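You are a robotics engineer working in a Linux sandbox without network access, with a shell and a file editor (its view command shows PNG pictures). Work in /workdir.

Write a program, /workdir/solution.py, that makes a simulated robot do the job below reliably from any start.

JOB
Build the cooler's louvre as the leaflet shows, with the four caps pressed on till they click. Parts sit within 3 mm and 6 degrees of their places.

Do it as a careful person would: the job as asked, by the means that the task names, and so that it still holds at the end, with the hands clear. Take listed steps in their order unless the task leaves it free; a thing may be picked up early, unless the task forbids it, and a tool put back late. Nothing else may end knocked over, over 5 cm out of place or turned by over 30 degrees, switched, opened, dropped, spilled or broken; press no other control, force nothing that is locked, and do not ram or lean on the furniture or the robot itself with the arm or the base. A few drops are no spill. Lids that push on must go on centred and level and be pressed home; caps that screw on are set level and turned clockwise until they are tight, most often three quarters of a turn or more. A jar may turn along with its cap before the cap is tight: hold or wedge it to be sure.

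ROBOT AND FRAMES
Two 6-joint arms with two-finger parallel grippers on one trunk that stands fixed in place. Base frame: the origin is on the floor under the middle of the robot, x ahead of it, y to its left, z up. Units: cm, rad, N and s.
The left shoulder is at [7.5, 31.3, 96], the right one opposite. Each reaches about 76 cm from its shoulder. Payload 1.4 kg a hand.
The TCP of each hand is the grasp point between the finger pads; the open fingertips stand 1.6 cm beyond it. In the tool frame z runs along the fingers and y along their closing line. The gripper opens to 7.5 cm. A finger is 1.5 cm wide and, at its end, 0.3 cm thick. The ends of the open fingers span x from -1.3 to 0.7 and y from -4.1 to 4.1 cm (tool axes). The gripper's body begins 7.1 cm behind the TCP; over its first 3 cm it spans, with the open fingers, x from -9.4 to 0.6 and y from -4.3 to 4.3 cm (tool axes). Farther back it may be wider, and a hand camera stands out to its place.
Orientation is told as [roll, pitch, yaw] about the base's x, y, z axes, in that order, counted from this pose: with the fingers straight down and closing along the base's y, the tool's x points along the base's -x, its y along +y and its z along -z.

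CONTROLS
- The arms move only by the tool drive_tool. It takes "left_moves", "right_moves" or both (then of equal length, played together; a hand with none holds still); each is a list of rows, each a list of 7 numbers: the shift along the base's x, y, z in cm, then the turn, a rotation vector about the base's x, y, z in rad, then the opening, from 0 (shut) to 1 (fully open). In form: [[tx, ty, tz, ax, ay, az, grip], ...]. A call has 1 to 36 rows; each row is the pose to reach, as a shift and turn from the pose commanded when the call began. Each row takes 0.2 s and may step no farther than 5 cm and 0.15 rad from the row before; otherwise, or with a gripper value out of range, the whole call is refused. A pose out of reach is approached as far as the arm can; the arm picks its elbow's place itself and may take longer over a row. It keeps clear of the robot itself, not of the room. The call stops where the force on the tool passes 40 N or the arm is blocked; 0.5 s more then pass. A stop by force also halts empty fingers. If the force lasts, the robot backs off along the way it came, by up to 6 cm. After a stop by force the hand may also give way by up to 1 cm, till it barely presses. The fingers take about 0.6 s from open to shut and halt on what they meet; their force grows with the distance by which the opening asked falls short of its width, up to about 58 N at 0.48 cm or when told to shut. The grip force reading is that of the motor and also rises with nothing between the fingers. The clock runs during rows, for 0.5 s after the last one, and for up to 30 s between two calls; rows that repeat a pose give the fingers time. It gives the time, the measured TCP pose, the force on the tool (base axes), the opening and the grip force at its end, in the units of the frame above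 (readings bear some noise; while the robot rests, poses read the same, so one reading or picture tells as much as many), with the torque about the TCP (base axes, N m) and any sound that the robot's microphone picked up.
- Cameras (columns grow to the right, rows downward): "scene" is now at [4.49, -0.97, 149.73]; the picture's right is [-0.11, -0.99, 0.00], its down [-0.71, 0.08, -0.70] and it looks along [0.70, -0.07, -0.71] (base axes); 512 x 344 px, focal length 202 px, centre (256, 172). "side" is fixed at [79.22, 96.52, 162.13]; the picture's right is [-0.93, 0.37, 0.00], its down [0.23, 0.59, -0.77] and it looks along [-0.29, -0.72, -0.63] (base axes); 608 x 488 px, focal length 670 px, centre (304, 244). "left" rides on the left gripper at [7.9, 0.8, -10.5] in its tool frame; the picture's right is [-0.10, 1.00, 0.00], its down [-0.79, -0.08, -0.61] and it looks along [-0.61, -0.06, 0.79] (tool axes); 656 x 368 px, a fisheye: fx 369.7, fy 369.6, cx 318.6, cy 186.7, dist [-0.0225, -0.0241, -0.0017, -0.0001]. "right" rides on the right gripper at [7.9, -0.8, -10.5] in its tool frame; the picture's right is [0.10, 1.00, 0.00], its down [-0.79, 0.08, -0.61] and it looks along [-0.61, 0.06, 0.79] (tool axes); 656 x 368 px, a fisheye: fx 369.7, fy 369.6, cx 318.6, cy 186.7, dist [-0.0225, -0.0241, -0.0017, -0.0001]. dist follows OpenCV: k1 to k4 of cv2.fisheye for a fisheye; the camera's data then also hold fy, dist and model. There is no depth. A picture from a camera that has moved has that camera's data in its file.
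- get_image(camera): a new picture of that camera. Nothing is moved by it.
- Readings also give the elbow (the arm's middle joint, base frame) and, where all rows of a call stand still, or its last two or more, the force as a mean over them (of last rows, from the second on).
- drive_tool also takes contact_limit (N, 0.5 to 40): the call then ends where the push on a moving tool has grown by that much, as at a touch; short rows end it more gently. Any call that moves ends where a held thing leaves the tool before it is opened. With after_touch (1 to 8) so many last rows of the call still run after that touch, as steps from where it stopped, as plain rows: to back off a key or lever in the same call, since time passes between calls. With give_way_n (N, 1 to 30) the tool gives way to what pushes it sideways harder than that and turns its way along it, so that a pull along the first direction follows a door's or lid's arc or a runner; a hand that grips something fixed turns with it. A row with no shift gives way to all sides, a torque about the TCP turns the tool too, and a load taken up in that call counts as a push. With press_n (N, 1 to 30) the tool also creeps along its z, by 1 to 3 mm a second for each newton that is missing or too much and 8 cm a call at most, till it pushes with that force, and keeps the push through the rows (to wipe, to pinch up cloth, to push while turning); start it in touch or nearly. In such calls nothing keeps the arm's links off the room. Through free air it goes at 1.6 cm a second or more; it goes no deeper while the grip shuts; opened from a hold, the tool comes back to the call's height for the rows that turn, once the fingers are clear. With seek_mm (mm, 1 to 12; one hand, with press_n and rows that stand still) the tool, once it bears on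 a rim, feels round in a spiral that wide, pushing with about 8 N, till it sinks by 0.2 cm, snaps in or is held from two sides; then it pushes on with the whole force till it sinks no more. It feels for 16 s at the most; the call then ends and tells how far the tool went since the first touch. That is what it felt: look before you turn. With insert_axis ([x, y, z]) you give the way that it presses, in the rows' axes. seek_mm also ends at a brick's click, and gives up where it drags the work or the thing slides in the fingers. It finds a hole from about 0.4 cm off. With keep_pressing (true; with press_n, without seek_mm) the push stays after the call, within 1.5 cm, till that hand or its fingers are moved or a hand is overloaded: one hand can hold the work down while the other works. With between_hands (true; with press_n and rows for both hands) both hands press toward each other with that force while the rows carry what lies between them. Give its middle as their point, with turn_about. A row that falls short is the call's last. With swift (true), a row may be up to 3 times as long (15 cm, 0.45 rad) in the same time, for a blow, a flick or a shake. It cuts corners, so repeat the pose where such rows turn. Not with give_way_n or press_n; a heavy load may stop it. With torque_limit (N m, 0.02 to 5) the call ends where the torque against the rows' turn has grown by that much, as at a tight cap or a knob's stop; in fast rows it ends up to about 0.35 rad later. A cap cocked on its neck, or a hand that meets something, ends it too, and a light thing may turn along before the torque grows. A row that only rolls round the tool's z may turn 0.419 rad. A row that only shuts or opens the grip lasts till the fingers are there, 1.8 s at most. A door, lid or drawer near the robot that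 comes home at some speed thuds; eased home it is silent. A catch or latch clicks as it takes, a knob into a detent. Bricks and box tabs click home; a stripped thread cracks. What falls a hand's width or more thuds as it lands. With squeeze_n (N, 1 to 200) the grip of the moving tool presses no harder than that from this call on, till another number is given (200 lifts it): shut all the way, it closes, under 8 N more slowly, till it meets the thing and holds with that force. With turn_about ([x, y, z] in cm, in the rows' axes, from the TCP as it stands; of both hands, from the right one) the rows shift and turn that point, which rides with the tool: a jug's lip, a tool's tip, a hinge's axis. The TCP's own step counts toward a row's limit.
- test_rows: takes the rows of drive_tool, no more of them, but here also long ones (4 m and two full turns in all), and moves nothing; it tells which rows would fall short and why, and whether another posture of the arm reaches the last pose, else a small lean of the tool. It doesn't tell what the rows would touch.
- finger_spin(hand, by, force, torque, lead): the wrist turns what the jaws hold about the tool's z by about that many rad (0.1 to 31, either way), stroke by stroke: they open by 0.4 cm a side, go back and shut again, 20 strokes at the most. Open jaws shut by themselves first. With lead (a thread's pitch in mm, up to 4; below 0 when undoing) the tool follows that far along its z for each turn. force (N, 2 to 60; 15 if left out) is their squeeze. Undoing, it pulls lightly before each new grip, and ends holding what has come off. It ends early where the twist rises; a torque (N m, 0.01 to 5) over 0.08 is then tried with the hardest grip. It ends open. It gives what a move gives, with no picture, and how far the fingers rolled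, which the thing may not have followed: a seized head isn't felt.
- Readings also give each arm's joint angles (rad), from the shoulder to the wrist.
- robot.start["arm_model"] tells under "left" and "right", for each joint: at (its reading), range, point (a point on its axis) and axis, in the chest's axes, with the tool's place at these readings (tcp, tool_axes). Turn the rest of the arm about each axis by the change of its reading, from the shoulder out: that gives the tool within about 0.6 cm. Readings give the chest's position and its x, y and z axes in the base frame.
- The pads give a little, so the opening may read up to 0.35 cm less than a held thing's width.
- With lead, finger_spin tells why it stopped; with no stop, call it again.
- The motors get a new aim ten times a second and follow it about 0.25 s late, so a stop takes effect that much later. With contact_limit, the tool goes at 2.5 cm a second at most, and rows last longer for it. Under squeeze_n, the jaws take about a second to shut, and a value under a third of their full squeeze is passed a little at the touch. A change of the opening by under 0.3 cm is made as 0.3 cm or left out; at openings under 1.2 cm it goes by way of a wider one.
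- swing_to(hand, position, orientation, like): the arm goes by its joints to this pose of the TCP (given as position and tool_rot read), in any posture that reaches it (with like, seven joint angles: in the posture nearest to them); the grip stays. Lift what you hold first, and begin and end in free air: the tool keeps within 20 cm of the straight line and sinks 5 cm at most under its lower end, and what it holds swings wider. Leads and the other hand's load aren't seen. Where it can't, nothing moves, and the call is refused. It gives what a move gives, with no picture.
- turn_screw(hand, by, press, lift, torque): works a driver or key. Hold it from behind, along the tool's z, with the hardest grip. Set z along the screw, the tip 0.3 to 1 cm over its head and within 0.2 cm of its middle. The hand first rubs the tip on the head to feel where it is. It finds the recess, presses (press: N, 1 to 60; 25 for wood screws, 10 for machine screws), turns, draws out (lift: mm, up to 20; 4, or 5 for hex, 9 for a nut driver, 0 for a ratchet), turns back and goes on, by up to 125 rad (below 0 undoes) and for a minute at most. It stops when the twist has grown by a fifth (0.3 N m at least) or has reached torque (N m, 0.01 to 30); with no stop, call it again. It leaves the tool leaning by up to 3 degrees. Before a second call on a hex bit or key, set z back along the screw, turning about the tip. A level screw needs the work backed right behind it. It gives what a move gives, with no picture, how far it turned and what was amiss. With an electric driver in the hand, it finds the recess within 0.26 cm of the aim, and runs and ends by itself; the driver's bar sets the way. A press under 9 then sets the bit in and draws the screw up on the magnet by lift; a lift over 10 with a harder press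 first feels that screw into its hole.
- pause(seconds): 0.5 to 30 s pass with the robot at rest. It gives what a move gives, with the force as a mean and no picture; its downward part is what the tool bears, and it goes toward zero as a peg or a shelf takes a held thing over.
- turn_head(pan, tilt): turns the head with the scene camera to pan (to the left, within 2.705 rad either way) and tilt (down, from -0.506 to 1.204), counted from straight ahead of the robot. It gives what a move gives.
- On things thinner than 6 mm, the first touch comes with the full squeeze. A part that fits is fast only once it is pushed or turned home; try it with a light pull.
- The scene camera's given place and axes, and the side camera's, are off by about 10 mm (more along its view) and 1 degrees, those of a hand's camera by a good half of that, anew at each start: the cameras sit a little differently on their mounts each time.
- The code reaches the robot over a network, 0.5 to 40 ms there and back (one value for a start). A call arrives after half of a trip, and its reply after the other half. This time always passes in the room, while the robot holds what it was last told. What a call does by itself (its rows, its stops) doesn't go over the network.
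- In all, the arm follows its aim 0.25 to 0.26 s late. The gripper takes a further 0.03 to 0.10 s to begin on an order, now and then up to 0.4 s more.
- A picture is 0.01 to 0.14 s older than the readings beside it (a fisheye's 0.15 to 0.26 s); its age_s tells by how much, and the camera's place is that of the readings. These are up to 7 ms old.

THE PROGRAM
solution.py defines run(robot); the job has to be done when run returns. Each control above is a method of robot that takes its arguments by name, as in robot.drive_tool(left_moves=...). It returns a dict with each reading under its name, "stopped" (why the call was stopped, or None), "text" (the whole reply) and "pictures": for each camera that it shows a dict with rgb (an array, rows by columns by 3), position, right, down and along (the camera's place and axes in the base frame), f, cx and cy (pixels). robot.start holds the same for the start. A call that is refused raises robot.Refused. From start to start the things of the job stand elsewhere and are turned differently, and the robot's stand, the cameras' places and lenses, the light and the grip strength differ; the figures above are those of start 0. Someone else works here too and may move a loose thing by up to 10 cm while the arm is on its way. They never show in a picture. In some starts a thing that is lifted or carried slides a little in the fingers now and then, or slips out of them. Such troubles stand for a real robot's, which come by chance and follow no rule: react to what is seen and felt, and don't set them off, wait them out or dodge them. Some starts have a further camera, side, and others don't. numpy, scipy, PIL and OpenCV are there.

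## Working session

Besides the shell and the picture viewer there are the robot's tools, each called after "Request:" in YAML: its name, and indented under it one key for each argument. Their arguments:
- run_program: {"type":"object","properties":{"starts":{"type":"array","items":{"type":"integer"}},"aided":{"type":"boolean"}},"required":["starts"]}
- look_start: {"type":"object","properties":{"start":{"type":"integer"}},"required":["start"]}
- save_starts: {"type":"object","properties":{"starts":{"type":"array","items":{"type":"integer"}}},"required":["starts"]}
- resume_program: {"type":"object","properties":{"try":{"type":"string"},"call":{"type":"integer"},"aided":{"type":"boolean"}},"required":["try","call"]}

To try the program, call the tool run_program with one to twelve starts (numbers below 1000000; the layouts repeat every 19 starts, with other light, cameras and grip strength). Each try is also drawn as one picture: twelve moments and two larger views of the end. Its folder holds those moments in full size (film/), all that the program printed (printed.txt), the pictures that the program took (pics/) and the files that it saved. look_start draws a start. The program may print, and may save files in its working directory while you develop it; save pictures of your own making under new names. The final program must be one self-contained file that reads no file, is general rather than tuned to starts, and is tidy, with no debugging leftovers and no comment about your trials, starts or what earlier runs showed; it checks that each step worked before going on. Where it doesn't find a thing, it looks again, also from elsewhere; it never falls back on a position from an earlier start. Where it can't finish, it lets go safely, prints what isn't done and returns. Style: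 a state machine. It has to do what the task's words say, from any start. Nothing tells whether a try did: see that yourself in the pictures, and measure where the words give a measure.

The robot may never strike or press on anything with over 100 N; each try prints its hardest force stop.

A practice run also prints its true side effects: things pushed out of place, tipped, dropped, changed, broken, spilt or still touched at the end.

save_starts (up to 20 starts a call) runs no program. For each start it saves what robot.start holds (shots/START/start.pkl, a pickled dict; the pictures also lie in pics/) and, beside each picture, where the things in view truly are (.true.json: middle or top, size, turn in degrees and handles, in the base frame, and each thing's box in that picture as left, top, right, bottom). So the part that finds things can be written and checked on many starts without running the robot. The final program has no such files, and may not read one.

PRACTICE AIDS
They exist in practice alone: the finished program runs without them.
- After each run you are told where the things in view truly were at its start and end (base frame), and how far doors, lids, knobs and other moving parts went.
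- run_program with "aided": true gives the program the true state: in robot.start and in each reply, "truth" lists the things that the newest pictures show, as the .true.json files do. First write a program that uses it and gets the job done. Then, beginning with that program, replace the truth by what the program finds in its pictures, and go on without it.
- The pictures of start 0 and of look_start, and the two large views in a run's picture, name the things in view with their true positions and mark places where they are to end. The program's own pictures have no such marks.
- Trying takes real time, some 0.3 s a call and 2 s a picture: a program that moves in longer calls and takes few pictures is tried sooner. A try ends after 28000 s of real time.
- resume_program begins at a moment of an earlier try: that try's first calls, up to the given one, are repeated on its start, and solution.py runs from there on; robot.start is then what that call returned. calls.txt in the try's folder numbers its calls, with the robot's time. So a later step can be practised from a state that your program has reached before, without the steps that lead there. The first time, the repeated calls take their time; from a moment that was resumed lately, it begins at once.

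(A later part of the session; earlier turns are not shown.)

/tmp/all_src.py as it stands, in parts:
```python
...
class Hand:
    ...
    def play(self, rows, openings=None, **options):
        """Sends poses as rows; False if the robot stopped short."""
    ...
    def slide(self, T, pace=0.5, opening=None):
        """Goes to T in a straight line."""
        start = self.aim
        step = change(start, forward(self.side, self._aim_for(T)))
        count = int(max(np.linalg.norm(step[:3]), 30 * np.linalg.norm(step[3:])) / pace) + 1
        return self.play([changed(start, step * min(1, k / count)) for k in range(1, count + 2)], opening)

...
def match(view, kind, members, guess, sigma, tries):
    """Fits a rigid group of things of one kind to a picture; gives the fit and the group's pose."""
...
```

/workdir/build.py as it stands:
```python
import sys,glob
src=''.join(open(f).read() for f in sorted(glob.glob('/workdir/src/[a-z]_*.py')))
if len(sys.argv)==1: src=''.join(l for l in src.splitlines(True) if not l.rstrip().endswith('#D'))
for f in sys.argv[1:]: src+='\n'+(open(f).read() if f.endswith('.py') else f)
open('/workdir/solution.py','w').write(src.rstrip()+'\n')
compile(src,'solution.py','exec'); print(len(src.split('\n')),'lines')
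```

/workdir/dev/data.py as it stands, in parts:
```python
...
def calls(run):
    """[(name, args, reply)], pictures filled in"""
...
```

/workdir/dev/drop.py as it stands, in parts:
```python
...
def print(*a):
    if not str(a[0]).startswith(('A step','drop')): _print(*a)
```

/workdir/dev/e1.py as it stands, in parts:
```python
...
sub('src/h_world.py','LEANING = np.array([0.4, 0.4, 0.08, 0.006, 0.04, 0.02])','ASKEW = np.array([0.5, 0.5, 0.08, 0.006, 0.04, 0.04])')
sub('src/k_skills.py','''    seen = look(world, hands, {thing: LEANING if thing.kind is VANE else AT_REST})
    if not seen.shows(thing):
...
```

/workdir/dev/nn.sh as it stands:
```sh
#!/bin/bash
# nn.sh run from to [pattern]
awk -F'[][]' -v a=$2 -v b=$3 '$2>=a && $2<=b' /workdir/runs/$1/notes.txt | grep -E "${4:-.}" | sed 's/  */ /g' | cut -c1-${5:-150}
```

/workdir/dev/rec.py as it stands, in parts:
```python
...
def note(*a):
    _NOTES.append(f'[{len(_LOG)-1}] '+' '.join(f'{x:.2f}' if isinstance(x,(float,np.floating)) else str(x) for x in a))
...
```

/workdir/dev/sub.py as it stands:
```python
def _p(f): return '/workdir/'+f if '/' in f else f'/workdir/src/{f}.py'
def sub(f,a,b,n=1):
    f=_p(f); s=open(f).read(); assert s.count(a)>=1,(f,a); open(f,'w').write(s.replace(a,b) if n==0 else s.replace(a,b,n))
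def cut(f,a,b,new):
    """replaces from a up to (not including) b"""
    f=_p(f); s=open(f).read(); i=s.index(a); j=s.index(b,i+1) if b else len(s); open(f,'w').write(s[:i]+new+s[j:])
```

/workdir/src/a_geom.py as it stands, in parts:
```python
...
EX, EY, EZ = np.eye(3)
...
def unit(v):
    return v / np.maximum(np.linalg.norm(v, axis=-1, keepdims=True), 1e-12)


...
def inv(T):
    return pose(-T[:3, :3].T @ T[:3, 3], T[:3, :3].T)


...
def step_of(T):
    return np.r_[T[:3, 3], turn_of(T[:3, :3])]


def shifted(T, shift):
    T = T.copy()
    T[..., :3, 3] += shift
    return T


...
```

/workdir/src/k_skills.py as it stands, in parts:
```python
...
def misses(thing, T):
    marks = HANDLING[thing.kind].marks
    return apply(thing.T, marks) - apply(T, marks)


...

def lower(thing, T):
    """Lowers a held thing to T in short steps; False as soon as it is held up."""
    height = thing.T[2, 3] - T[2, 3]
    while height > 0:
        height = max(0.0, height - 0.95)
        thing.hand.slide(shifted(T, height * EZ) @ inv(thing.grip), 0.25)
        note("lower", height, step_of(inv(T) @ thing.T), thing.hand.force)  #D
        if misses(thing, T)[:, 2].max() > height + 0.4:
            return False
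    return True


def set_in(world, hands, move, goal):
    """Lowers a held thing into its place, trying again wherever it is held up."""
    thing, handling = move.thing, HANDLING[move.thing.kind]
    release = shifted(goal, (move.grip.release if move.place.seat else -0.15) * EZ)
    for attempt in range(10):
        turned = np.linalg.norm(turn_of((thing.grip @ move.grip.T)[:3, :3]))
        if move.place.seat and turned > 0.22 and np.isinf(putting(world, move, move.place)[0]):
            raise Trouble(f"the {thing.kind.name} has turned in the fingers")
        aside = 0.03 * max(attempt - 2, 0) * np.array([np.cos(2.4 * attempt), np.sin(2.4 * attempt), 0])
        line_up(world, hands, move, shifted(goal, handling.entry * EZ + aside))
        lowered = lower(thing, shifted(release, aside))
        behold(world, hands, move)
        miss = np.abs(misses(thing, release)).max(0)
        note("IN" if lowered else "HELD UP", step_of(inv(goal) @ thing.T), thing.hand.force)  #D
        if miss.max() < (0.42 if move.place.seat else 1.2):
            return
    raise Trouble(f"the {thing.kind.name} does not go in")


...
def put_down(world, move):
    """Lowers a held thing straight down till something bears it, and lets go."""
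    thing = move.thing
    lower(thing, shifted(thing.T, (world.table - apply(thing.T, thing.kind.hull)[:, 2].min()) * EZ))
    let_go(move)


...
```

Request:
run_program:
  starts: [191,192,194,196,197,198,199,200]

```text
start 191: the program ran to its end; ended at 1381 s after 612 calls; force stops 0; side effects: none; picture: runs/040_start191/film.png
truly, at the start (base frame, cm): vane middle [45.8, 55.8, 76.9], turned -88.0 degrees; vane middle [45.9, 53.0, 76.9], turned -88.0 degrees; vane middle [46.0, 50.2, 76.9], turned -88.0 degrees; vane middle [46.1, 47.4, 76.9], turned -88.0 degrees; vane middle [46.2, 44.6, 76.9], turned -88.0 degrees; vane middle [46.3, 41.8, 76.9], turned -88.0 degrees; vane middle [46.4, 39.0, 76.9], turned -88.0 degrees; vane middle [46.5, 36.2, 76.9], turned -88.0 degrees; link bar middle [44.0, -16.2, 76.7], turned -107.0 degrees; keeper strip middle [56.6, -23.9, 76.3], turned -76.0 degrees; keeper strip middle [61.9, -22.6, 76.3], turned -76.0 degrees; press cap middle [37.3, -19.5, 75.4], turned -93.0 degrees; press cap middle [74.3, -11.1, 75.4], turned -155.0 degrees; press cap middle [69.4, -29.4, 75.4], turned -170.0 degrees; vane stand middle [46.2, 46.0, 75.4], turned -88.0 degrees; strip rest middle [59.2, -23.2, 75.2], turned -76.0 degrees
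truly, at the end (base frame, cm): vane middle [51.4, 21.3, 77.7], turned -85.0 degrees; vane middle [51.7, 18.5, 77.7], turned -85.0 degrees; vane middle [51.9, 15.7, 77.7], turned -85.0 degrees; vane middle [52.1, 12.9, 77.7], turned -85.0 degrees; vane middle [52.4, 10.1, 77.7], turned -85.0 degrees; vane middle [52.6, 7.3, 77.7], turned -85.0 degrees; vane middle [52.9, 4.5, 77.7], turned -85.0 degrees; vane middle [53.1, 1.7, 77.7], turned -85.0 degrees; link bar middle [52.2, 11.5, 79.1], turned -85.0 degrees; keeper strip middle [44.8, 10.9, 79.7], turned 95.0 degrees; keeper strip middle [59.8, 12.2, 79.7], turned -85.0 degrees; press cap middle [58.9, 24.3, 81.0], turned -27.0 degrees; press cap middle [43.9, 23.0, 81.0], turned -138.0 degrees; press cap middle [60.8, -0.1, 81.0], turned -152.0 degrees; press cap middle [45.9, -1.3, 81.0], turned 89.0 degrees; vane stand middle [46.1, 45.3, 75.4], turned -87.0 degrees
The louvre is built.

start 192: the program ran to its end; ended at 1221 s after 549 calls; force stops 0; side effects: none; picture: runs/040_start192/film.png
truly, at the start (base frame, cm): vane middle [55.1, 33.2, 75.7], turned -82.0 degrees; vane middle [55.5, 30.4, 75.7], turned -82.0 degrees; vane middle [55.9, 27.7, 75.7], turned -82.0 degrees; vane middle [56.3, 24.9, 75.7], turned -82.0 degrees; vane middle [56.7, 22.1, 75.7], turned -82.0 degrees; vane middle [57.1, 19.3, 75.7], turned -82.0 degrees; vane middle [57.5, 16.6, 75.7], turned -82.0 degrees; vane middle [57.9, 13.8, 75.7], turned -82.0 degrees; link bar middle [44.1, -29.8, 75.5], turned -96.0 degrees; keeper strip middle [54.7, -40.9, 75.1], turned -90.0 degrees; keeper strip middle [60.1, -40.9, 75.1], turned -90.0 degrees; press cap middle [74.1, -23.7, 74.2], turned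 -151.0 degrees; press cap middle [52.2, -21.7, 74.2], turned -174.0 degrees; press cap middle [49.4, -31.0, 74.2], turned -56.0 degrees; strip rest middle [57.4, -40.9, 74.0], turned -90.0 degrees; vane stand middle [56.5, 23.5, 74.1], turned -82.0 degrees
truly, at the end (base frame, cm): vane middle [55.7, -15.3, 76.5], turned -95.0 degrees; vane middle [55.9, -12.5, 76.5], turned -95.0 degrees; vane middle [56.1, -9.8, 76.5], turned -95.0 degrees; vane middle [56.4, -7.0, 76.5], turned -95.0 degrees; vane middle [56.6, -4.2, 76.5], turned -95.0 degrees; vane middle [56.8, -1.4, 76.5], turned -95.0 degrees; vane middle [57.1, 1.4, 76.5], turned -95.0 degrees; vane middle [57.3, 4.2, 76.5], turned -95.0 degrees; link bar middle [56.5, -5.5, 77.9], turned -95.0 degrees; keeper strip middle [49.1, -4.8, 78.5], turned 85.0 degrees; keeper strip middle [64.0, -6.2, 78.5], turned -95.0 degrees; press cap middle [65.0, 6.0, 79.8], turned -95.0 degrees; press cap middle [48.1, -17.1, 79.8], turned -67.0 degrees; press cap middle [63.0, -18.3, 79.8], turned -58.0 degrees; press cap middle [50.1, 7.3, 79.8], turned 77.0 degrees; strip rest middle [57.4, -40.9, 74.0], turned -90.0 degrees
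The louvre is built.

start 194: the program ran to its end; ended at 1189 s after 509 calls; force stops 0; side effects: none; picture: runs/040_start194/film.png
truly, at the start (base frame, cm): vane middle [54.0, 42.9, 76.4], turned -96.0 degrees; vane middle [53.7, 40.1, 76.4], turned -96.0 degrees; vane middle [53.4, 37.3, 76.4], turned -96.0 degrees; vane middle [53.1, 34.5, 76.4], turned -96.0 degrees; vane middle [52.8, 31.8, 76.4], turned -96.0 degrees; vane middle [52.5, 29.0, 76.4], turned -96.0 degrees; vane middle [52.2, 26.2, 76.4], turned -96.0 degrees; vane middle [51.9, 23.4, 76.4], turned -96.0 degrees; link bar middle [38.7, -22.0, 76.2], turned 67.0 degrees; keeper strip middle [47.8, -30.6, 75.8], turned -86.0 degrees; keeper strip middle [53.2, -30.1, 75.8], turned -86.0 degrees; press cap middle [66.8, 0.2, 74.9], turned 141.0 degrees; press cap middle [54.7, -13.1, 74.9], turned 155.0 degrees; press cap middle [37.7, -8.9, 74.9], turned 115.0 degrees; press cap middle [62.6, -30.5, 74.9], turned 71.0 degrees; strip rest middle [50.5, -30.4, 74.7], turned -86.0 degrees
truly, at the end (base frame, cm): vane middle [54.1, 13.7, 77.2], turned -92.0 degrees; vane middle [53.9, 10.9, 77.2], turned -92.0 degrees; vane middle [53.8, 8.1, 77.2], turned -92.0 degrees; vane middle [53.7, 5.3, 77.2], turned -92.0 degrees; vane middle [53.5, 2.5, 77.2], turned -92.0 degrees; vane middle [53.4, -0.3, 77.2], turned -93.0 degrees; vane middle [53.3, -3.1, 77.2], turned -92.0 degrees; vane middle [53.2, -5.9, 77.2], turned -92.0 degrees; link bar middle [53.7, 4.0, 78.6], turned 87.0 degrees; keeper strip middle [46.1, 4.2, 79.2], turned 87.0 degrees; keeper strip middle [61.0, 3.5, 79.2], turned -93.0 degrees; press cap middle [61.6, 15.7, 80.5], turned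 147.0 degrees; press cap middle [45.6, -8.0, 80.5], turned 103.0 degrees; press cap middle [46.7, 16.4, 80.5], turned 153.0 degrees; press cap middle [60.5, -8.6, 80.5], turned 84.0 degrees; strip rest middle [50.5, -30.3, 74.7], turned -86.0 degrees
The louvre is built.

start 196: the program ran to its end; ended at 1271 s after 586 calls; force stops 0; side effects: none; picture: runs/040_start196/film.png
truly, at the start (base frame, cm): vane middle [54.4, 38.4, 76.0], turned -89.0 degrees; vane middle [54.5, 35.6, 76.0], turned -89.0 degrees; vane middle [54.5, 32.8, 76.0], turned -89.0 degrees; vane middle [54.6, 30.0, 76.0], turned -89.0 degrees; vane middle [54.6, 27.2, 76.0], turned -89.0 degrees; vane middle [54.7, 24.4, 76.0], turned -89.0 degrees; vane middle [54.7, 21.6, 76.0], turned -89.0 degrees; vane middle [54.8, 18.8, 76.0], turned -89.0 degrees; link bar middle [43.3, -45.7, 75.8], turned -96.0 degrees; keeper strip middle [56.5, -38.1, 75.4], turned -74.0 degrees; keeper strip middle [61.7, -36.6, 75.4], turned -74.0 degrees; press cap middle [78.2, -32.8, 74.5], turned -69.0 degrees; press cap middle [45.0, -24.0, 74.5], turned 11.0 degrees; press cap middle [68.2, -52.6, 74.5], turned 122.0 degrees; strip rest middle [59.1, -37.4, 74.3], turned -74.0 degrees; vane stand middle [54.6, 28.6, 74.5], turned -89.0 degrees
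truly, at the end (base frame, cm): vane middle [55.7, 0.6, 76.8], turned -87.0 degrees; vane middle [56.0, -5.1, 76.8], turned -87.0 degrees; vane middle [56.4, -13.5, 76.8], turned -87.0 degrees; vane middle [56.2, -10.6, 76.8], turned -87.0 degrees; vane middle [56.1, -7.9, 76.8], turned -87.0 degrees; vane middle [55.8, -2.2, 76.8], turned -87.0 degrees; vane middle [55.5, 3.4, 76.8], turned -87.0 degrees; vane middle [55.4, 6.2, 76.8], turned -87.0 degrees; link bar middle [55.9, -3.6, 78.2], turned -87.0 degrees; keeper strip middle [63.3, -3.2, 78.8], turned -87.0 degrees; keeper strip middle [48.4, -4.1, 78.8], turned 93.0 degrees; press cap middle [64.1, -15.4, 80.1], turned 136.0 degrees; press cap middle [47.8, 8.2, 80.1], turned -9.0 degrees; press cap middle [62.8, 8.9, 80.1], turned 48.0 degrees; press cap middle [49.1, -16.2, 80.1], turned 155.0 degrees; vane stand middle [54.6, 28.7, 74.5], turned -89.0 degrees
The louvre is built.

start 197: the program ran to its end; ended at 1371 s after 601 calls; force stops 0; side effects: none; picture: runs/040_start197/film.png
truly, at the start (base frame, cm): vane middle [56.7, 39.5, 77.3], turned -98.0 degrees; vane middle [56.3, 36.7, 77.3], turned -98.0 degrees; vane middle [56.0, 34.0, 77.3], turned -98.0 degrees; vane middle [55.6, 31.2, 77.3], turned -98.0 degrees; vane middle [55.2, 28.4, 77.3], turned -98.0 degrees; vane middle [54.8, 25.7, 77.3], turned -98.0 degrees; vane middle [54.4, 22.9, 77.3], turned -98.0 degrees; vane middle [54.0, 20.1, 77.3], turned -98.0 degrees; link bar middle [41.2, -32.6, 77.1], turned -97.0 degrees; keeper strip middle [49.8, -36.6, 76.7], turned -71.0 degrees; keeper strip middle [54.9, -34.8, 76.7], turned -71.0 degrees; press cap middle [68.9, -35.4, 75.8], turned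 -121.0 degrees; press cap middle [61.3, -51.8, 75.8], turned 52.0 degrees; press cap middle [78.4, -43.4, 75.8], turned -166.0 degrees; strip rest middle [52.3, -35.7, 75.6], turned -71.0 degrees; vane stand middle [55.4, 29.8, 75.7], turned -98.0 degrees
truly, at the end (base frame, cm): vane middle [57.6, 6.9, 78.0], turned -92.0 degrees; vane middle [57.5, 4.1, 78.0], turned -92.0 degrees; vane middle [57.4, 1.3, 78.0], turned -92.0 degrees; vane middle [57.4, -1.5, 78.0], turned -92.0 degrees; vane middle [57.3, -4.3, 78.0], turned -92.0 degrees; vane middle [57.1, -9.9, 78.0], turned -92.0 degrees; vane middle [57.0, -12.7, 78.0], turned -91.0 degrees; vane middle [57.2, -7.1, 78.0], turned -91.0 degrees; link bar middle [57.3, -2.9, 79.4], turned -92.0 degrees; keeper strip middle [64.8, -3.0, 80.1], turned -92.0 degrees; keeper strip middle [49.8, -2.7, 80.1], turned 88.0 degrees; press cap middle [65.2, 9.1, 81.4], turned -56.0 degrees; press cap middle [49.5, -14.8, 81.4], turned 147.0 degrees; press cap middle [50.2, 9.6, 81.4], turned 121.0 degrees; press cap middle [64.5, -15.3, 81.4], turned -147.0 degrees; strip rest middle [52.3, -35.7, 75.6], turned -71.0 degrees
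The louvre is built.

start 198: the program ran to its end; ended at 1567 s after 642 calls; force stops 0; side effects: none; picture: runs/040_start198/film.png
truly, at the start (base frame, cm): vane middle [58.2, 46.3, 77.1], turned -104.0 degrees; vane middle [57.6, 43.6, 77.1], turned -104.0 degrees; vane middle [56.9, 40.9, 77.1], turned -104.0 degrees; vane middle [56.2, 38.1, 77.1], turned -104.0 degrees; vane middle [55.5, 35.4, 77.1], turned -104.0 degrees; vane middle [54.8, 32.7, 77.1], turned -104.0 degrees; vane middle [54.2, 30.0, 77.1], turned -104.0 degrees; vane middle [53.5, 27.3, 77.1], turned -104.0 degrees; link bar middle [44.8, -27.0, 76.9], turned 116.0 degrees; keeper strip middle [52.6, -23.7, 76.5], turned -82.0 degrees; keeper strip middle [57.9, -23.0, 76.5], turned -82.0 degrees; press cap middle [68.1, -27.1, 75.6], turned -3.0 degrees; press cap middle [40.7, -14.1, 75.6], turned -78.0 degrees; press cap middle [72.5, -19.5, 75.6], turned -79.0 degrees; strip rest middle [55.2, -23.4, 75.4], turned -82.0 degrees
truly, at the end (base frame, cm): vane middle [51.6, 15.9, 77.9], turned -84.0 degrees; vane middle [51.9, 13.1, 77.9], turned -84.0 degrees; vane middle [52.2, 10.3, 77.9], turned -84.0 degrees; vane middle [52.5, 7.5, 77.9], turned -84.0 degrees; vane middle [52.8, 4.8, 77.9], turned -84.0 degrees; vane middle [53.1, 2.0, 77.9], turned -84.0 degrees; vane middle [53.3, -0.8, 77.9], turned -84.0 degrees; vane middle [53.6, -3.6, 77.9], turned -84.0 degrees; link bar middle [52.7, 6.2, 79.3], turned 96.0 degrees; keeper strip middle [45.2, 5.3, 79.9], turned -84.0 degrees; keeper strip middle [60.1, 7.0, 79.9], turned -84.0 degrees; press cap middle [43.9, 17.6, 81.3], turned 42.0 degrees; press cap middle [58.9, 19.1, 81.3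], turned -33.0 degrees; press cap middle [46.5, -6.7, 81.3], turned -60.0 degrees; press cap middle [61.4, -5.1, 81.3], turned -36.0 degrees; vane stand middle [55.7, 36.3, 75.6], turned -103.0 degrees
The louvre is built.

start 199: the program ran to its end; ended at 1170 s after 502 calls; force stops 0; side effects: none; picture: runs/040_start199/film.png
truly, at the start (base frame, cm): vane middle [51.6, 50.7, 75.8], turned -89.0 degrees; vane middle [51.7, 47.9, 75.8], turned -89.0 degrees; vane middle [51.7, 45.1, 75.8], turned -89.0 degrees; vane middle [51.8, 42.3, 75.8], turned -89.0 degrees; vane middle [51.8, 39.5, 75.8], turned -89.0 degrees; vane middle [51.8, 36.7, 75.8], turned -89.0 degrees; vane middle [51.9, 33.9, 75.8], turned -89.0 degrees; vane middle [51.9, 31.1, 75.8], turned -89.0 degrees; link bar middle [40.3, -22.4, 75.6], turned -76.0 degrees; keeper strip middle [51.0, -27.3, 75.2], turned -86.0 degrees; keeper strip middle [56.3, -26.9, 75.2], turned -86.0 degrees; press cap middle [42.0, 6.9, 74.3], turned 93.0 degrees; press cap middle [66.0, -38.3, 74.3], turned -68.0 degrees; press cap middle [65.5, -23.7, 74.3], turned -140.0 degrees; press cap middle [40.2, -37.7, 74.3], turned -91.0 degrees; vane stand middle [51.8, 40.9, 74.2], turned -89.0 degrees
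truly, at the end (base frame, cm): vane middle [53.6, 15.7, 76.5], turned -92.0 degrees; vane middle [53.5, 12.9, 76.5], turned -92.0 degrees; vane middle [53.4, 10.1, 76.5], turned -92.0 degrees; vane middle [53.3, 7.3, 76.5], turned -92.0 degrees; vane middle [53.2, 4.5, 76.5], turned -92.0 degrees; vane middle [53.1, 1.7, 76.5], turned -92.0 degrees; vane middle [52.9, -3.9, 76.5], turned -92.0 degrees; vane middle [53.0, -1.1, 76.5], turned -92.0 degrees; link bar middle [53.3, 5.9, 77.9], turned -92.0 degrees; keeper strip middle [45.7, 6.1, 78.6], turned -92.0 degrees; keeper strip middle [60.7, 5.7, 78.6], turned -92.0 degrees; press cap middle [61.3, 17.8, 79.9], turned 94.0 degrees; press cap middle [45.3, -6.0, 79.9], turned -31.0 degrees; press cap middle [60.3, -6.6, 79.9], turned -57.0 degrees; vane stand middle [51.7, 40.7, 74.2], turned -88.0 degrees; strip rest middle [53.6, -27.1, 74.1], turned -86.0 degrees
The louvre is built.

start 200: the program ran to its end; ended at 1329 s after 598 calls; force stops 0; side effects: none; picture: runs/040_start200/film.png
truly, at the start (base frame, cm): vane middle [48.6, 33.1, 76.7], turned -66.0 degrees; vane middle [49.7, 30.5, 76.7], turned -66.0 degrees; vane middle [50.8, 28.0, 76.7], turned -66.0 degrees; vane middle [52.0, 25.4, 76.7], turned -66.0 degrees; vane middle [53.1, 22.8, 76.7], turned -66.0 degrees; vane middle [54.2, 20.3, 76.7], turned -66.0 degrees; vane middle [55.3, 17.7, 76.7], turned -66.0 degrees; vane middle [56.5, 15.1, 76.7], turned -66.0 degrees; link bar middle [44.5, -33.0, 76.5], turned -82.0 degrees; keeper strip middle [62.9, -40.1, 76.1], turned -99.0 degrees; keeper strip middle [68.2, -40.9, 76.1], turned -99.0 degrees; press cap middle [74.2, -4.2, 75.2], turned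 94.0 degrees; press cap middle [39.4, -28.1, 75.2], turned 94.0 degrees; press cap middle [56.3, -36.6, 75.2], turned 146.0 degrees; press cap middle [45.2, -51.0, 75.2], turned -179.0 degrees; louvre frame middle [58.1, -7.3, 78.0], turned -92.0 degrees
truly, at the end (base frame, cm): vane middle [57.9, -8.8, 77.5], turned -92.0 degrees; vane middle [58.0, -6.0, 77.5], turned -92.0 degrees; vane middle [58.1, -3.2, 77.5], turned -92.0 degrees; vane middle [58.2, -0.4, 77.5], turned -92.0 degrees; vane middle [58.3, 2.5, 77.5], turned -92.0 degrees; vane middle [57.8, -11.5, 77.5], turned -92.0 degrees; vane middle [57.7, -14.3, 77.5], turned -92.0 degrees; vane middle [57.6, -17.1, 77.5], turned -92.0 degrees; link bar middle [57.9, -7.4, 78.9], turned -92.0 degrees; keeper strip middle [65.4, -7.6, 79.5], turned -92.0 degrees; keeper strip middle [50.5, -7.1, 79.5], turned -92.0 degrees; press cap middle [65.9, 4.6, 80.8], turned 153.0 degrees; press cap middle [50.1, -19.3, 80.8], turned 96.0 degrees; press cap middle [50.9, 5.1, 80.8], turned -172.0 degrees; press cap middle [65.1, -19.8, 80.8], turned -141.0 degrees; vane stand middle [52.0, 25.2, 75.1], turned -67.0 degrees
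The louvre is built.
```

```bash
cd /workdir && cp solution.py keep/sol_040.py && rm -rf keep/src_040 && cp -r src keep/src_040 && cd dev && python3 brief.py 040 | cut -c1-330; for s in 191 192 194 196 197 198 199 200; do echo == $s; ./nn.sh 040_start$s 0 9999 "TROUBLE|WIDE|STOP|NOT SHOWN|NO CLICK|route short" 130; done
```

```text
040_start191 L1  kR>. vL. vL. vL. vL. vL. vL. vL. vL. lL. kR-35. kR^. cL.15 cR.20 cR.25 cR.15 | 612
040_start192 L2  cR>. vL. vR. cR>. vL. vL. vL. vL. vL. vL. vL. lR. kR-35. kR. cL.25 cL.15S cR.15 cR.15 | 549
040_start194 L4  cL>. vL^. vL. vL. vL. vL. vL. vL. vL. lR. kR-35. kR. cL.25 cL.25 cR.15 cR.20 | 509
040_start196 L6  kR>. vL. vR. vL. vL. vL. vL. vL. vL. vL. lR. kR35. kR. cL.15S cR.15 cR.5 cR.25 | 586
040_start197 L7  kR>. vL. vR. vL. vL. vL. vL. vL. vL. vL. lR. kR35. kR. cR.20 cR>. cL.5 cR.20 cR^20 | 601
040_start198 L8  vL. vL. vL. vL. vL. vL. vL. vL. lR. kR-35^^^^^. kR. cL.15 cR.20 cR.15 cR.20 | 642
040_start199 L9  vL. vL. vL. vL. vL. vL. vL. vL. lR. kR-35^^. kR. cL.20 cR.15 cR.25 cR.15 | 502
040_start200 L10  kR-35>. cR>. vR. vR. vR. vL. vL. vL. vL. vL. lR. kR-35. kR-35. cL.15 cR.15 cR.20 cR.15 | 598
== 191
== 192
[475] STOP left None row 1: the arm can't take that pose from this posture; short by 0.0 cm and 0.052 rad
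== 194
== 196
[472] STOP left None row 1: the arm can't take that pose from this posture; short by 0.0 cm and 0.105 rad
== 197
== 198
== 199
== 200
```

```bash
cd /workdir/dev && n=$(grep -n "MOVE keeper" ../runs/040_start198/notes.txt | head -1 | awk -F'[][]' '{print $2}'); ./nn.sh 040_start198 $n $((n+150)) "MOVE|line|HELD|IN |home" 100 | head -70
```

```text
[295] MOVE keeper strip right 5.57 lean -35 tilt 16.27 [ 58.22 -22.73] [58.96 7.36] True
[300] home 3 [0.05 0.03 0.05]
[314] home 6 [0.06 0.05 0.18]
[316] line keeper strip [-0.08 -0.03 -0.14 0. 0. -0. ] [0.3 0.2 0. ]
[324] home 8 [0.07 0.1 0.17]
[326] line keeper strip [-0.16 -0.05 0.16 -0. 0. 0. ] [-1.4 -0.3 0.3]
[333] home 7 [0.02 0.03 0.06]
[335] line keeper strip [ 0.02 0.02 -0.01 0. -0.01 -0. ] [ 0.8 -0.3 -0.2]
[338] HELD UP [ 0.01 -0.15 2.01 -0. 0. -0. ] [-0.4 -0.7 3.1]
[344] home 6 [0.05 0.01 0.13]
[346] line keeper strip [ 0.12 0.07 0.04 -0. -0. 0. ] [-0.2 0. -0.2]
[354] home 8 [0.2 0.03 0.18]
[356] line keeper strip [-0.06 -0.19 0.2 -0. -0. 0. ] [0.3 0.2 1.1]
[364] home 8 [0.04 0.05 0.05]
[366] line keeper strip [-0.1 -0.04 -0.02 0. 0. 0. ] [ 0. -0.3 -0.9]
[370] home 4 [0.03 0.03 0.05]
[372] line keeper strip [ 0.03 -0.02 0.03 0. 0. -0. ] [ 0.5 0.2 -0.3]
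[376] HELD UP [ 0.03 -0.09 1.98 -0.01 -0. -0. ] [-1.4 -0.7 1.1]
[384] home 8 [0.07 0.09 0.1 ]
[386] line keeper strip [-0.1 0.03 -0.17 0.01 0. -0. ] [-1.4 -0.2 0.1]
[391] home 5 [0.04 0. 0.16]
[393] line keeper strip [-0.03 -0. -0.17 -0. -0. -0. ] [ 0. 0.6 -1. ]
[396] HELD UP [ 0.04 -0.11 1.99 -0.01 0. 0. ] [-1. -1.2 1.3]
[399] home 3 [0.05 0.03 0.18]
[401] line keeper strip [-0.1 -0.03 0.08 -0. -0.01 -0. ] [-0.9 -0.3 0.3]
[409] home 8 [0.09 0.09 0.1 ]
[411] line keeper strip [-0.06 0.02 0.03 -0. -0. -0. ] [0.7 0.2 0.3]
[414] HELD UP [ 0.1 -0.17 2.05 -0.01 -0. -0. ] [-0.3 0.5 -0.2]
[422] home 8 [0.08 0.07 0.09]
[424] line keeper strip [-0.13 -0.08 0.02 -0. -0. 0. ] [-1.4 -0.1 -1.1]
[432] home 8 [0.04 0.09 0.22]
[434] line keeper strip [ 0.08 -0.01 0.17 -0. -0. 0. ] [-0.1 -1. -0.8]
[436] home 2 [0.03 0.01 0.13]
[438] line keeper strip [ 0.07 -0.01 -0.08 0. 0. 0. ] [-1.7 -0.4 0.2]
[441] HELD UP [ 0.07 -0.17 2.01 -0.02 -0. 0. ] [ 0.2 -0.1 0.4]
[445] home 4 [0.02 0.05 0.02]
```

```bash
cd /workdir && cat > solution.py <<'E'
import numpy as np
def run(robot):
    print(robot.start['right_position'])
    a=np.arange(1,41)*np.pi/6; r=0.45*np.minimum(a/a[23],1)*np.minimum((a[-1]-a)/a[3],1)
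    P=np.vstack([[0,0],np.c_[r*np.cos(a),r*np.sin(a)]])
    for k in range(0,40,8):
        r=robot.drive_tool(right_moves=[[*map(float,p-P[k]),0,0,0,0,0] for p in P[k+1:k+9]])
        print(r['right_position'],r['right_tool_rot'],r['right_wrist_force'])
E
cd dev; ./nn.sh 040_start199 0 999 "HELD" 100;  ./nn.sh 040_start197 0 999 "HELD" 100; ./nn.sh 040_start191 0 999 "HELD" 100
```

```text
[283] HELD UP [ 0.14 -0.14 2.06 -0.01 0. -0. ] [ 0. -1.1 1.2]
[309] HELD UP [ 0.05 -0.14 2.08 -0.01 -0. -0. ] [-0.7 -0.5 0.9]
[590] HELD UP [ 0.14 -0. 1. 0.01 -0.01 -0. ] [0.1 0.2 1.6]
[438] HELD UP [ 0.1 0.19 2.09 -0.01 0. -0. ] [-0.1 -0.8 0.8]
```

Request:
resume_program:
  try: "040_start198"
  call: 336

```text
start 198: the program ran to its end; ended at 768 s after 5 calls; force stops 0; side effects: louvre frame is still touched; louvre strip is still touched; picture: runs/041_start198/film.png
truly, at the start (base frame, cm): vane middle [58.2, 46.3, 77.1], turned -104.0 degrees; vane middle [57.6, 43.6, 77.1], turned -104.0 degrees; vane middle [56.9, 40.9, 77.1], turned -104.0 degrees; vane middle [56.2, 38.1, 77.1], turned -104.0 degrees; vane middle [55.5, 35.4, 77.1], turned -104.0 degrees; vane middle [54.8, 32.7, 77.1], turned -104.0 degrees; vane middle [54.2, 30.0, 77.1], turned -104.0 degrees; vane middle [53.5, 27.3, 77.1], turned -104.0 degrees; link bar middle [44.8, -27.0, 76.9], turned 116.0 degrees; keeper strip middle [52.6, -23.7, 76.5], turned -82.0 degrees; keeper strip middle [57.9, -23.0, 76.5], turned -82.0 degrees; press cap middle [68.1, -27.1, 75.6], turned -3.0 degrees; press cap middle [40.7, -14.1, 75.6], turned -78.0 degrees; press cap middle [72.5, -19.5, 75.6], turned -79.0 degrees; strip rest middle [55.2, -23.4, 75.4], turned -82.0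 degrees
truly, at the end (base frame, cm): vane middle [51.7, 16.0, 77.9], turned -84.0 degrees; vane middle [52.0, 13.2, 77.9], turned -84.0 degrees; vane middle [52.3, 10.4, 77.9], turned -84.0 degrees; vane middle [52.5, 7.6, 77.9], turned -84.0 degrees; vane middle [52.8, 4.9, 77.9], turned -84.0 degrees; vane middle [53.1, 2.1, 77.9], turned -84.0 degrees; vane middle [53.4, -0.7, 77.9], turned -84.0 degrees; vane middle [53.7, -3.5, 77.9], turned -84.0 degrees; link bar middle [52.7, 6.3, 79.3], turned 96.0 degrees; keeper strip middle [52.6, -23.7, 76.5], turned -82.0 degrees; keeper strip middle [60.2, 7.1, 80.9], turned -84.0 degrees; press cap middle [68.1, -27.1, 75.6], turned -3.0 degrees; press cap middle [40.7, -14.1, 75.6], turned -78.0 degrees; press cap middle [72.5, -19.5, 75.6], turned -79.0 degrees; louvre frame middle [52.7, 6.3, 78.5], turned -84.0 degrees; louvre leaflet middle [82.0, 8.3, 88.1], turned -77.0 degrees
[59.55, 8.01, 83.71]
[59.55, 7.87, 83.67] [-0.668, -0.311, 1.904] [-1.9, -0.7, 2.3]
[59.6, 8.1, 83.81] [-0.671, -0.311, 1.904] [2.4, 1.0, 2.1]
[59.62, 7.82, 83.07] [-0.647, -0.304, 1.897] [-2.6, -3.9, 0.0]
[59.36, 7.74, 82.71] [-0.67, -0.307, 1.904] [1.6, 0.9, -1.2]
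[59.5, 7.89, 82.69] [-0.653, -0.304, 1.901] [2.1, 0.9, 1.6]
```

Request:
resume_program:
  try: "040_start198"
  call: 412

```text
start 198: the program ran to its end; ended at 968 s after 5 calls; force stops 0; side effects: louvre strip is still touched; picture: runs/042_start198/film.png
truly, at the start (base frame, cm): vane middle [58.2, 46.3, 77.1], turned -104.0 degrees; vane middle [57.6, 43.6, 77.1], turned -104.0 degrees; vane middle [56.9, 40.9, 77.1], turned -104.0 degrees; vane middle [56.2, 38.1, 77.1], turned -104.0 degrees; vane middle [55.5, 35.4, 77.1], turned -104.0 degrees; vane middle [54.8, 32.7, 77.1], turned -104.0 degrees; vane middle [54.2, 30.0, 77.1], turned -104.0 degrees; vane middle [53.5, 27.3, 77.1], turned -104.0 degrees; link bar middle [44.8, -27.0, 76.9], turned 116.0 degrees; keeper strip middle [52.6, -23.7, 76.5], turned -82.0 degrees; keeper strip middle [57.9, -23.0, 76.5], turned -82.0 degrees; press cap middle [68.1, -27.1, 75.6], turned -3.0 degrees; press cap middle [40.7, -14.1, 75.6], turned -78.0 degrees; press cap middle [72.5, -19.5, 75.6], turned -79.0 degrees; strip rest middle [55.2, -23.4, 75.4], turned -82.0 degrees
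truly, at the end (base frame, cm): vane middle [51.7, 16.0, 77.9], turned -84.0 degrees; vane middle [51.9, 13.2, 77.9], turned -84.0 degrees; vane middle [52.2, 10.4, 77.9], turned -84.0 degrees; vane middle [52.5, 7.7, 77.9], turned -84.0 degrees; vane middle [52.8, 4.9, 77.9], turned -84.0 degrees; vane middle [53.1, 2.1, 77.9], turned -84.0 degrees; vane middle [53.4, -0.7, 77.9], turned -84.0 degrees; vane middle [53.7, -3.5, 77.9], turned -84.0 degrees; link bar middle [52.7, 6.3, 79.3], turned 96.0 degrees; keeper strip middle [52.6, -23.7, 76.5], turned -82.0 degrees; keeper strip middle [60.7, 7.4, 82.0], turned -83.0 degrees; press cap middle [40.7, -14.1, 75.6], turned -78.0 degrees; louvre frame middle [52.7, 6.3, 78.5], turned -84.0 degrees; louvre leaflet middle [82.0, 8.3, 88.1], turned -77.0 degrees; vane stand middle [55.7, 36.3, 75.6], turned -103.0 degrees; strip rest middle [55.2, -23.4, 75.4], turned -82.0 degrees
[59.51, 8.04, 83.75]
[59.64, 7.86, 83.76] [-0.672, -0.305, 1.899] [1.2, 1.2, 1.4]
[59.9, 8.18, 83.76] [-0.681, -0.304, 1.901] [-2.4, -2.9, -0.2]
[60.09, 8.15, 83.72] [-0.675, -0.304, 1.906] [-2.2, -2.8, 0.1]
[59.67, 7.88, 83.78] [-0.687, -0.302, 1.909] [0.4, 0.3, -0.4]
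[60.03, 8.13, 83.84] [-0.684, -0.3, 1.911] [3.0, 2.2, 1.5]
```

```bash
cd /workdir/dev && ./nn.sh 040_start198 330 445 "lower" 100; ./nn.sh 040_start199 275 310 "lower" 100; cd ..; python3 - <<'E'
import re,pickle,sys,numpy as np
sys.path.insert(0,'dev')
from data import calls
T={}
for run,ns,yaw in (('040_start198',(336,374,394,412,439),96),('040_start199',(281,307),88)):
    L=calls('runs/'+run); a=np.radians(yaw); R=np.array([[np.cos(a),-np.sin(a)],[np.sin(a),np.cos(a)]])
    for l in open(f'runs/{run}/notes.txt'):
        m=re.match(r'\[(\d+)\] lower \S+ \[(.*?)\]',l)
        if m and int(m[1]) in ns: T[tuple(L[int(m[1])][2]['right_position'])]=(R@np.array(m[2].split(),float)[:2]).round(2).tolist()
print(T)
open('solution.py','w').write(f'''
import numpy as np
T={T}
def run(robot):
    p=np.array(robot.start['right_position']); z=p[2]; goal=p[:2]-T[min(T,key=lambda k:np.abs(p-k).sum())]
    for k in range(12):
        d=goal-p[:2]+1e-4; d=0.12*d/np.linalg.norm(d)
        r=robot.drive_tool(right_moves=[[*map(float,d),0,0,0,0,0]]*2); p=np.array(r['right_position'])
        print((p-[*goal,z]).round(2),end=' ')
        if p[2]<z-.25: break
''')
E
```

```text
[336] lower 0.34 [ 0.05 -0.17 0.78 -0.01 0. -0. ] [-0.4 -0.7 3.1]
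[373] lower 0.38 [-0.01 -0.11 0.76 -0.01 -0. -0. ] [0.5 0.1 1.6]
[374] lower 0.00 [-0.04 -0.14 0.71 -0.01 0. -0.01] [-1.4 -0.7 1.1]
[394] lower 0.18 [-0.03 -0.12 0.71 -0.01 -0. 0. ] [-1. -1.2 1.3]
[412] lower 0.38 [ 0.05 -0.14 0.82 -0.01 -0. -0. ] [-0.3 0.5 -0.2]
[439] lower 0.27 [ 0.07 -0.24 0.77 -0.01 -0. 0. ] [ 0.2 -0.1 0.4]
[280] lower 0.55 [ 0.09 0.01 0.85 -0.01 -0. 0. ] [-1.2 -1.7 1. ]
[281] lower 0.00 [ 0.16 -0.18 0.81 -0.01 -0. 0. ] [ 0. -1.1 1.2]
[307] lower 0.43 [-0.01 -0.12 0.81 -0. -0. -0. ] [-0.7 -0.5 0.9]
{(59.55, 8.0, 83.71): [0.16, 0.07], (59.52, 7.88, 83.62): [0.14, -0.03], (59.55, 7.87, 83.65): [0.12, -0.02], (59.56, 8.01, 83.74): [0.13, 0.06], (59.55, 7.97, 83.69): [0.23, 0.09], (60.83, 5.7, 80.96): [0.19, 0.15], (60.77, 5.58, 81.04): [0.12, -0.01]}
```

Request:
resume_program:
  try: "040_start198"
  call: 412

```text
start 198: the program ran to its end; ended at 961 s after 4 calls; force stops 0; side effects: louvre strip is still touched; picture: runs/043_start198/film.png
truly, at the start (base frame, cm): vane middle [58.2, 46.3, 77.1], turned -104.0 degrees; vane middle [57.6, 43.6, 77.1], turned -104.0 degrees; vane middle [56.9, 40.9, 77.1], turned -104.0 degrees; vane middle [56.2, 38.1, 77.1], turned -104.0 degrees; vane middle [55.5, 35.4, 77.1], turned -104.0 degrees; vane middle [54.8, 32.7, 77.1], turned -104.0 degrees; vane middle [54.2, 30.0, 77.1], turned -104.0 degrees; vane middle [53.5, 27.3, 77.1], turned -104.0 degrees; link bar middle [44.8, -27.0, 76.9], turned 116.0 degrees; keeper strip middle [52.6, -23.7, 76.5], turned -82.0 degrees; keeper strip middle [57.9, -23.0, 76.5], turned -82.0 degrees; press cap middle [68.1, -27.1, 75.6], turned -3.0 degrees; press cap middle [40.7, -14.1, 75.6], turned -78.0 degrees; press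 cap middle [72.5, -19.5, 75.6], turned -79.0 degrees; strip rest middle [55.2, -23.4, 75.4], turned -82.0 degrees
truly, at the end (base frame, cm): vane middle [51.6, 16.0, 77.9], turned -84.0 degrees; vane middle [51.9, 13.2, 77.9], turned -84.0 degrees; vane middle [52.2, 10.4, 77.9], turned -84.0 degrees; vane middle [52.5, 7.6, 77.9], turned -84.0 degrees; vane middle [52.8, 4.8, 77.9], turned -84.0 degrees; vane middle [53.0, 2.1, 77.9], turned -84.0 degrees; vane middle [53.3, -0.7, 77.9], turned -84.0 degrees; vane middle [53.6, -3.5, 77.9], turned -84.0 degrees; link bar middle [52.7, 6.2, 79.3], turned 96.0 degrees; keeper strip middle [52.6, -23.7, 76.5], turned -82.0 degrees; keeper strip middle [60.1, 7.1, 81.6], turned -84.0 degrees; press cap middle [40.7, -14.1, 75.6], turned -78.0 degrees; louvre frame middle [52.7, 6.3, 78.5], turned -84.0 degrees; louvre leaflet middle [82.0, 8.3, 88.1], turned -77.0 degrees; vane stand middle [55.7, 36.3, 75.6], turned -103.0 degrees; strip rest middle [55.2, -23.4, 75.4], turned -82.0 degrees
[ 0.14  0.04 -0.04] [ 0.16 -0.08 -0.11] [ 0.04  0.02 -0.03] [-0.12 -0.14 -0.39]
```

Request:
resume_program:
  try: "040_start198"
  call: 336

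```text
start 198: the program ran to its end; ended at 761 s after 4 calls; force stops 0; side effects: louvre strip is still touched; picture: runs/044_start198/film.png
truly, at the start (base frame, cm): vane middle [58.2, 46.3, 77.1], turned -104.0 degrees; vane middle [57.6, 43.6, 77.1], turned -104.0 degrees; vane middle [56.9, 40.9, 77.1], turned -104.0 degrees; vane middle [56.2, 38.1, 77.1], turned -104.0 degrees; vane middle [55.5, 35.4, 77.1], turned -104.0 degrees; vane middle [54.8, 32.7, 77.1], turned -104.0 degrees; vane middle [54.2, 30.0, 77.1], turned -104.0 degrees; vane middle [53.5, 27.3, 77.1], turned -104.0 degrees; link bar middle [44.8, -27.0, 76.9], turned 116.0 degrees; keeper strip middle [52.6, -23.7, 76.5], turned -82.0 degrees; keeper strip middle [57.9, -23.0, 76.5], turned -82.0 degrees; press cap middle [68.1, -27.1, 75.6], turned -3.0 degrees; press cap middle [40.7, -14.1, 75.6], turned -78.0 degrees; press cap middle [72.5, -19.5, 75.6], turned -79.0 degrees; strip rest middle [55.2, -23.4, 75.4], turned -82.0 degrees
truly, at the end (base frame, cm): vane middle [51.6, 16.0, 77.9], turned -84.0 degrees; vane middle [51.9, 13.2, 77.9], turned -84.0 degrees; vane middle [52.2, 10.4, 77.9], turned -84.0 degrees; vane middle [52.5, 7.6, 77.9], turned -84.0 degrees; vane middle [52.8, 4.8, 77.9], turned -84.0 degrees; vane middle [53.1, 2.0, 77.9], turned -84.0 degrees; vane middle [53.4, -0.7, 77.9], turned -84.0 degrees; vane middle [53.6, -3.5, 77.9], turned -84.0 degrees; link bar middle [52.7, 6.2, 79.3], turned 96.0 degrees; keeper strip middle [52.6, -23.7, 76.5], turned -82.0 degrees; keeper strip middle [60.1, 7.1, 81.7], turned -84.0 degrees; press cap middle [40.7, -14.1, 75.6], turned -78.0 degrees; louvre frame middle [52.7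, 6.3, 78.5], turned -84.0 degrees; louvre leaflet middle [82.0, 8.3, 88.1], turned -77.0 degrees; vane stand middle [55.7, 36.3, 75.6], turned -103.0 degrees; strip rest middle [55.2, -23.4, 75.4], turned -82.0 degrees
[0.14 0.06 0.  ] [ 0.11  0.02 -0.05] [-0.03 -0.08 -0.21] [-0.09 -0.04 -0.27]
```

Request:
resume_program:
  try: "040_start199"
  call: 281

```text
start 199: the program ran to its end; ended at 601 s after 4 calls; force stops 0; side effects: louvre strip is still touched; picture: runs/045_start199/film.png
truly, at the start (base frame, cm): vane middle [51.6, 50.7, 75.8], turned -89.0 degrees; vane middle [51.7, 47.9, 75.8], turned -89.0 degrees; vane middle [51.7, 45.1, 75.8], turned -89.0 degrees; vane middle [51.8, 42.3, 75.8], turned -89.0 degrees; vane middle [51.8, 39.5, 75.8], turned -89.0 degrees; vane middle [51.8, 36.7, 75.8], turned -89.0 degrees; vane middle [51.9, 33.9, 75.8], turned -89.0 degrees; vane middle [51.9, 31.1, 75.8], turned -89.0 degrees; link bar middle [40.3, -22.4, 75.6], turned -76.0 degrees; keeper strip middle [51.0, -27.3, 75.2], turned -86.0 degrees; keeper strip middle [56.3, -26.9, 75.2], turned -86.0 degrees; press cap middle [42.0, 6.9, 74.3], turned 93.0 degrees; press cap middle [66.0, -38.3, 74.3], turned -68.0 degrees; press cap middle [65.5, -23.7, 74.3], turned -140.0 degrees; press cap middle [40.2, -37.7, 74.3], turned -91.0 degrees; vane stand middle [51.8, 40.9, 74.2], turned -89.0 degrees
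truly, at the end (base frame, cm): vane middle [53.7, 15.9, 76.5], turned -92.0 degrees; vane middle [53.6, 13.1, 76.5], turned -92.0 degrees; vane middle [53.5, 10.3, 76.5], turned -92.0 degrees; vane middle [53.4, 7.4, 76.5], turned -92.0 degrees; vane middle [53.3, 4.7, 76.5], turned -92.0 degrees; vane middle [53.2, 1.8, 76.5], turned -92.0 degrees; vane middle [52.9, -3.7, 76.5], turned -92.0 degrees; vane middle [53.1, -1.0, 76.5], turned -92.0 degrees; link bar middle [53.4, 6.1, 77.9], turned -92.0 degrees; keeper strip middle [51.0, -27.3, 75.2], turned -86.0 degrees; keeper strip middle [60.8, 5.7, 80.0], turned -92.0 degrees; press cap middle [42.0, 6.9, 74.3], turned 93.0 degrees; press cap middle [66.0, -38.3, 74.3], turned -68.0 degrees; press cap middle [65.5, -23.7, 74.3], turned -140.0 degrees; press cap middle [40.2, -37.7, 74.3], turned -91.0 degrees; louvre frame middle [53.4, 6.1, 77.1], turned -92.0 degrees
[0.21 0.14 0.05] [ 0.19  0.14 -0.01] [ 0.16  0.12 -0.02] [-0.15 -0.06 -0.56]
```

```bash
cd /workdir/dev && grep -n -A2 "^def unit" ../src/a_geom.py; cat > /tmp/e.py <<'E'
from sub import *
cut('k_skills','def lower(thing, T):','def set_in(','''def coax(thing, T):
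    """Draws a thing that is held up toward its place, keeping up the light push; True once it sinks."""
    hand, height = thing.hand, misses(thing, T)[:, 2].max()
    for _ in range(8):
        hand.play([shifted(hand.aim, -0.12 * unit(misses(thing, T).mean(0) * [1, 1, 0]))] * 2)
        if misses(thing, T)[:, 2].max() < height - 0.25:
            note("COAXED", _, step_of(inv(T) @ thing.T))  #D
            return True
    return False


def lower(thing, T, coaxing):
    """Lowers a held thing to T in short steps; False if it is held up."""
    height = thing.T[2, 3] - T[2, 3]
    while height > 0:
        height = max(0.0, height - 0.95)
        thing.hand.slide(shifted(T, height * EZ) @ inv(thing.grip), 0.25)
        note("lower", height, step_of(inv(T) @ thing.T), thing.hand.force)  #D
        if misses(thing, T)[:, 2].max() > height + 0.4:
            if not (coaxing and coax(thing, T)):
                return False
            height, coaxing = thing.T[2, 3] - T[2, 3], False
    return True


''')
sub('k_skills','lowered = lower(thing, shifted(release, aside))','lower(thing, shifted(release, aside), move.place.seat)')
sub('k_skills','note("IN" if lowered else "HELD UP"','note("IN" if miss.max() < 0.42 else "HELD UP"')
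sub('k_skills','[:, 2].min()) * EZ))\n    let_go','[:, 2].min()) * EZ), False)\n    let_go')
E
python3 - < /tmp/e.py; sed -n '/^def lower/,/^def press_home/p' ../src/k_skills.py; cat drop.py drops_c.py; cd ..; python3 build.py dev/rec.py dev/drop.py dev/drops_c.py
```

```text
18:def unit(v):
19-    return v / np.maximum(np.linalg.norm(v, axis=-1, keepdims=True), 1e-12)
20-
def lower(thing, T, coaxing):
    """Lowers a held thing to T in short steps; False if it is held up."""
    height = thing.T[2, 3] - T[2, 3]
    while height > 0:
        height = max(0.0, height - 0.95)
        thing.hand.slide(shifted(T, height * EZ) @ inv(thing.grip), 0.25)
        note("lower", height, step_of(inv(T) @ thing.T), thing.hand.force)  #D
        if misses(thing, T)[:, 2].max() > height + 0.4:
            if not (coaxing and coax(thing, T)):
                return False
            height, coaxing = thing.T[2, 3] - T[2, 3], False
    return True


def set_in(world, hands, move, goal):
    """Lowers a held thing into its place, trying again wherever it is held up."""
    thing, handling = move.thing, HANDLING[move.thing.kind]
    release = shifted(goal, (move.grip.release if move.place.seat else -0.15) * EZ)
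    for attempt in range(10):
        turned = np.linalg.norm(turn_of((thing.grip @ move.grip.T)[:3, :3]))
        if move.place.seat and turned > 0.22 and np.isinf(putting(world, move, move.place)[0]):
            raise Trouble(f"the {thing.kind.name} has turned in the fingers")
        aside = 0.03 * max(attempt - 2, 0) * np.array([np.cos(2.4 * attempt), np.sin(2.4 * attempt), 0])
        line_up(world, hands, move, shifted(goal, handling.entry * EZ + aside))
        lower(thing, shifted(release, aside), move.place.seat)
        behold(world, hands, move)
        miss = np.abs(misses(thing, release)).max(0)
        note("IN" if miss.max() < 0.42 else "HELD UP", step_of(inv(goal) @ thing.T), thing.hand.force)  #D
        if miss.max() < (0.42 if move.place.seat else 1.2):
            return
    raise Trouble(f"the {thing.kind.name} does not go in")


def press_home(hand):
# ======== development: lets things fall
import random as _rnd
_R=_rnd.Random(_os.urandom(8)); _ARM={'way':None,'job':None}
_play=Hand.play
def _dropping(self,rows,openings=None,**o):
    if _ARM['way'] is not None and self.load and openings is None:
        P=np.array([self.aim[:3,3]]+[T[:3,3] for T in rows]); d=np.cumsum(np.linalg.norm(np.diff(P,axis=0),axis=1))
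        _ARM['calls']-=1
        if d[-1]>=_ARM['way'] or _ARM['calls']<=0:
            k=min(int(np.searchsorted(d,_ARM['way'])),len(rows)-1); _ARM['way']=None
            if k==len(rows)-1 and len(rows)>12: k=_R.randrange(2,len(rows)-6)
            part=list(rows[:k+3])
            while len(part)<k+3: part.append(part[-1])
            _play(self,part,[0.0]*k+[self.width+0.7]*3); self.aim=self.aim; _play(self,[self.aim]*2,self.width+0.3); _play(self,[self.aim]*2,0.0)
            note('DROP',self.load.kind.name,self.load.T[:3,3],self.width); print('drop',self.load.kind.name,len(_LOG)-1,'height %.0f'%(self.load.T[2,3]-_ARM['job'].world.table))
            if self.width<0.1: raise Lost(self.load,'slipped out of the fingers')
            return True
        _ARM['way']-=d[-1]
    return _play(self,rows,openings,**o)
Hand.play=_dropping
def _arm(J,way=None): _ARM.update(way=way or 1.5+_R.expovariate(1/11),calls=2,job=J)

_print=print
def print(*a):
    if not str(a[0]).startswith(('A step','drop')): _print(*a)
_done=[]
_tk,_sv=Job.take,Job.survey
def _take(J):
    s=J.empty_seats()[0]
    if s not in _done and J.move.place is s: _done.append(s); J.troubles=0; _arm(J,4.2+_R.expovariate(1/5)); J._cap=None
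    if J.move.thing.fallen: J._cap=J.move.thing
    return _tk(J)
def _survey(J):
    r=_sv(J); J.seats=[s for s in J.seats if s.kind is CAP][1:]
    W=J.world; good=[c for c in W.all(CAP) if taking_cost(W,c,c.T)<4]; J.seats=J.seats[:len(good)]
    return r
_la=lying_at
def lying_at(place,things):
    J=_ARM['job']
    if J and place.seat and getattr(J,'_cap',None) in things and len(things)<=len(J.empty_seats())+4-len(J.seats) and _sys._getframe(1).f_code.co_name=='choose': return [J._cap]
    return _la(place,things)
import sys as _sys
for _n,_f in (('take',_take),('survey',_survey)):
    _f.__name__=_n; setattr(Job,_n,_f)
2744 lines
```

```bash
cd /workdir/dev && cat > /tmp/e.py <<'E'
from sub import *
sub('k_skills','"""Lowers a held thing to T in short steps; False if it is held up."""','"""Lowers a held thing in short steps, to T or till it is held up."""')
sub('k_skills','''                return False
            height, coaxing = thing.T[2, 3] - T[2, 3], False
    return True
''','''                break
            height, coaxing = thing.T[2, 3] - T[2, 3], False
''')
E
python3 - < /tmp/e.py; cd ..; python3 build.py dev/rec.py dev/drop.py dev/drops_c.py
```

```text
2743 lines
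```

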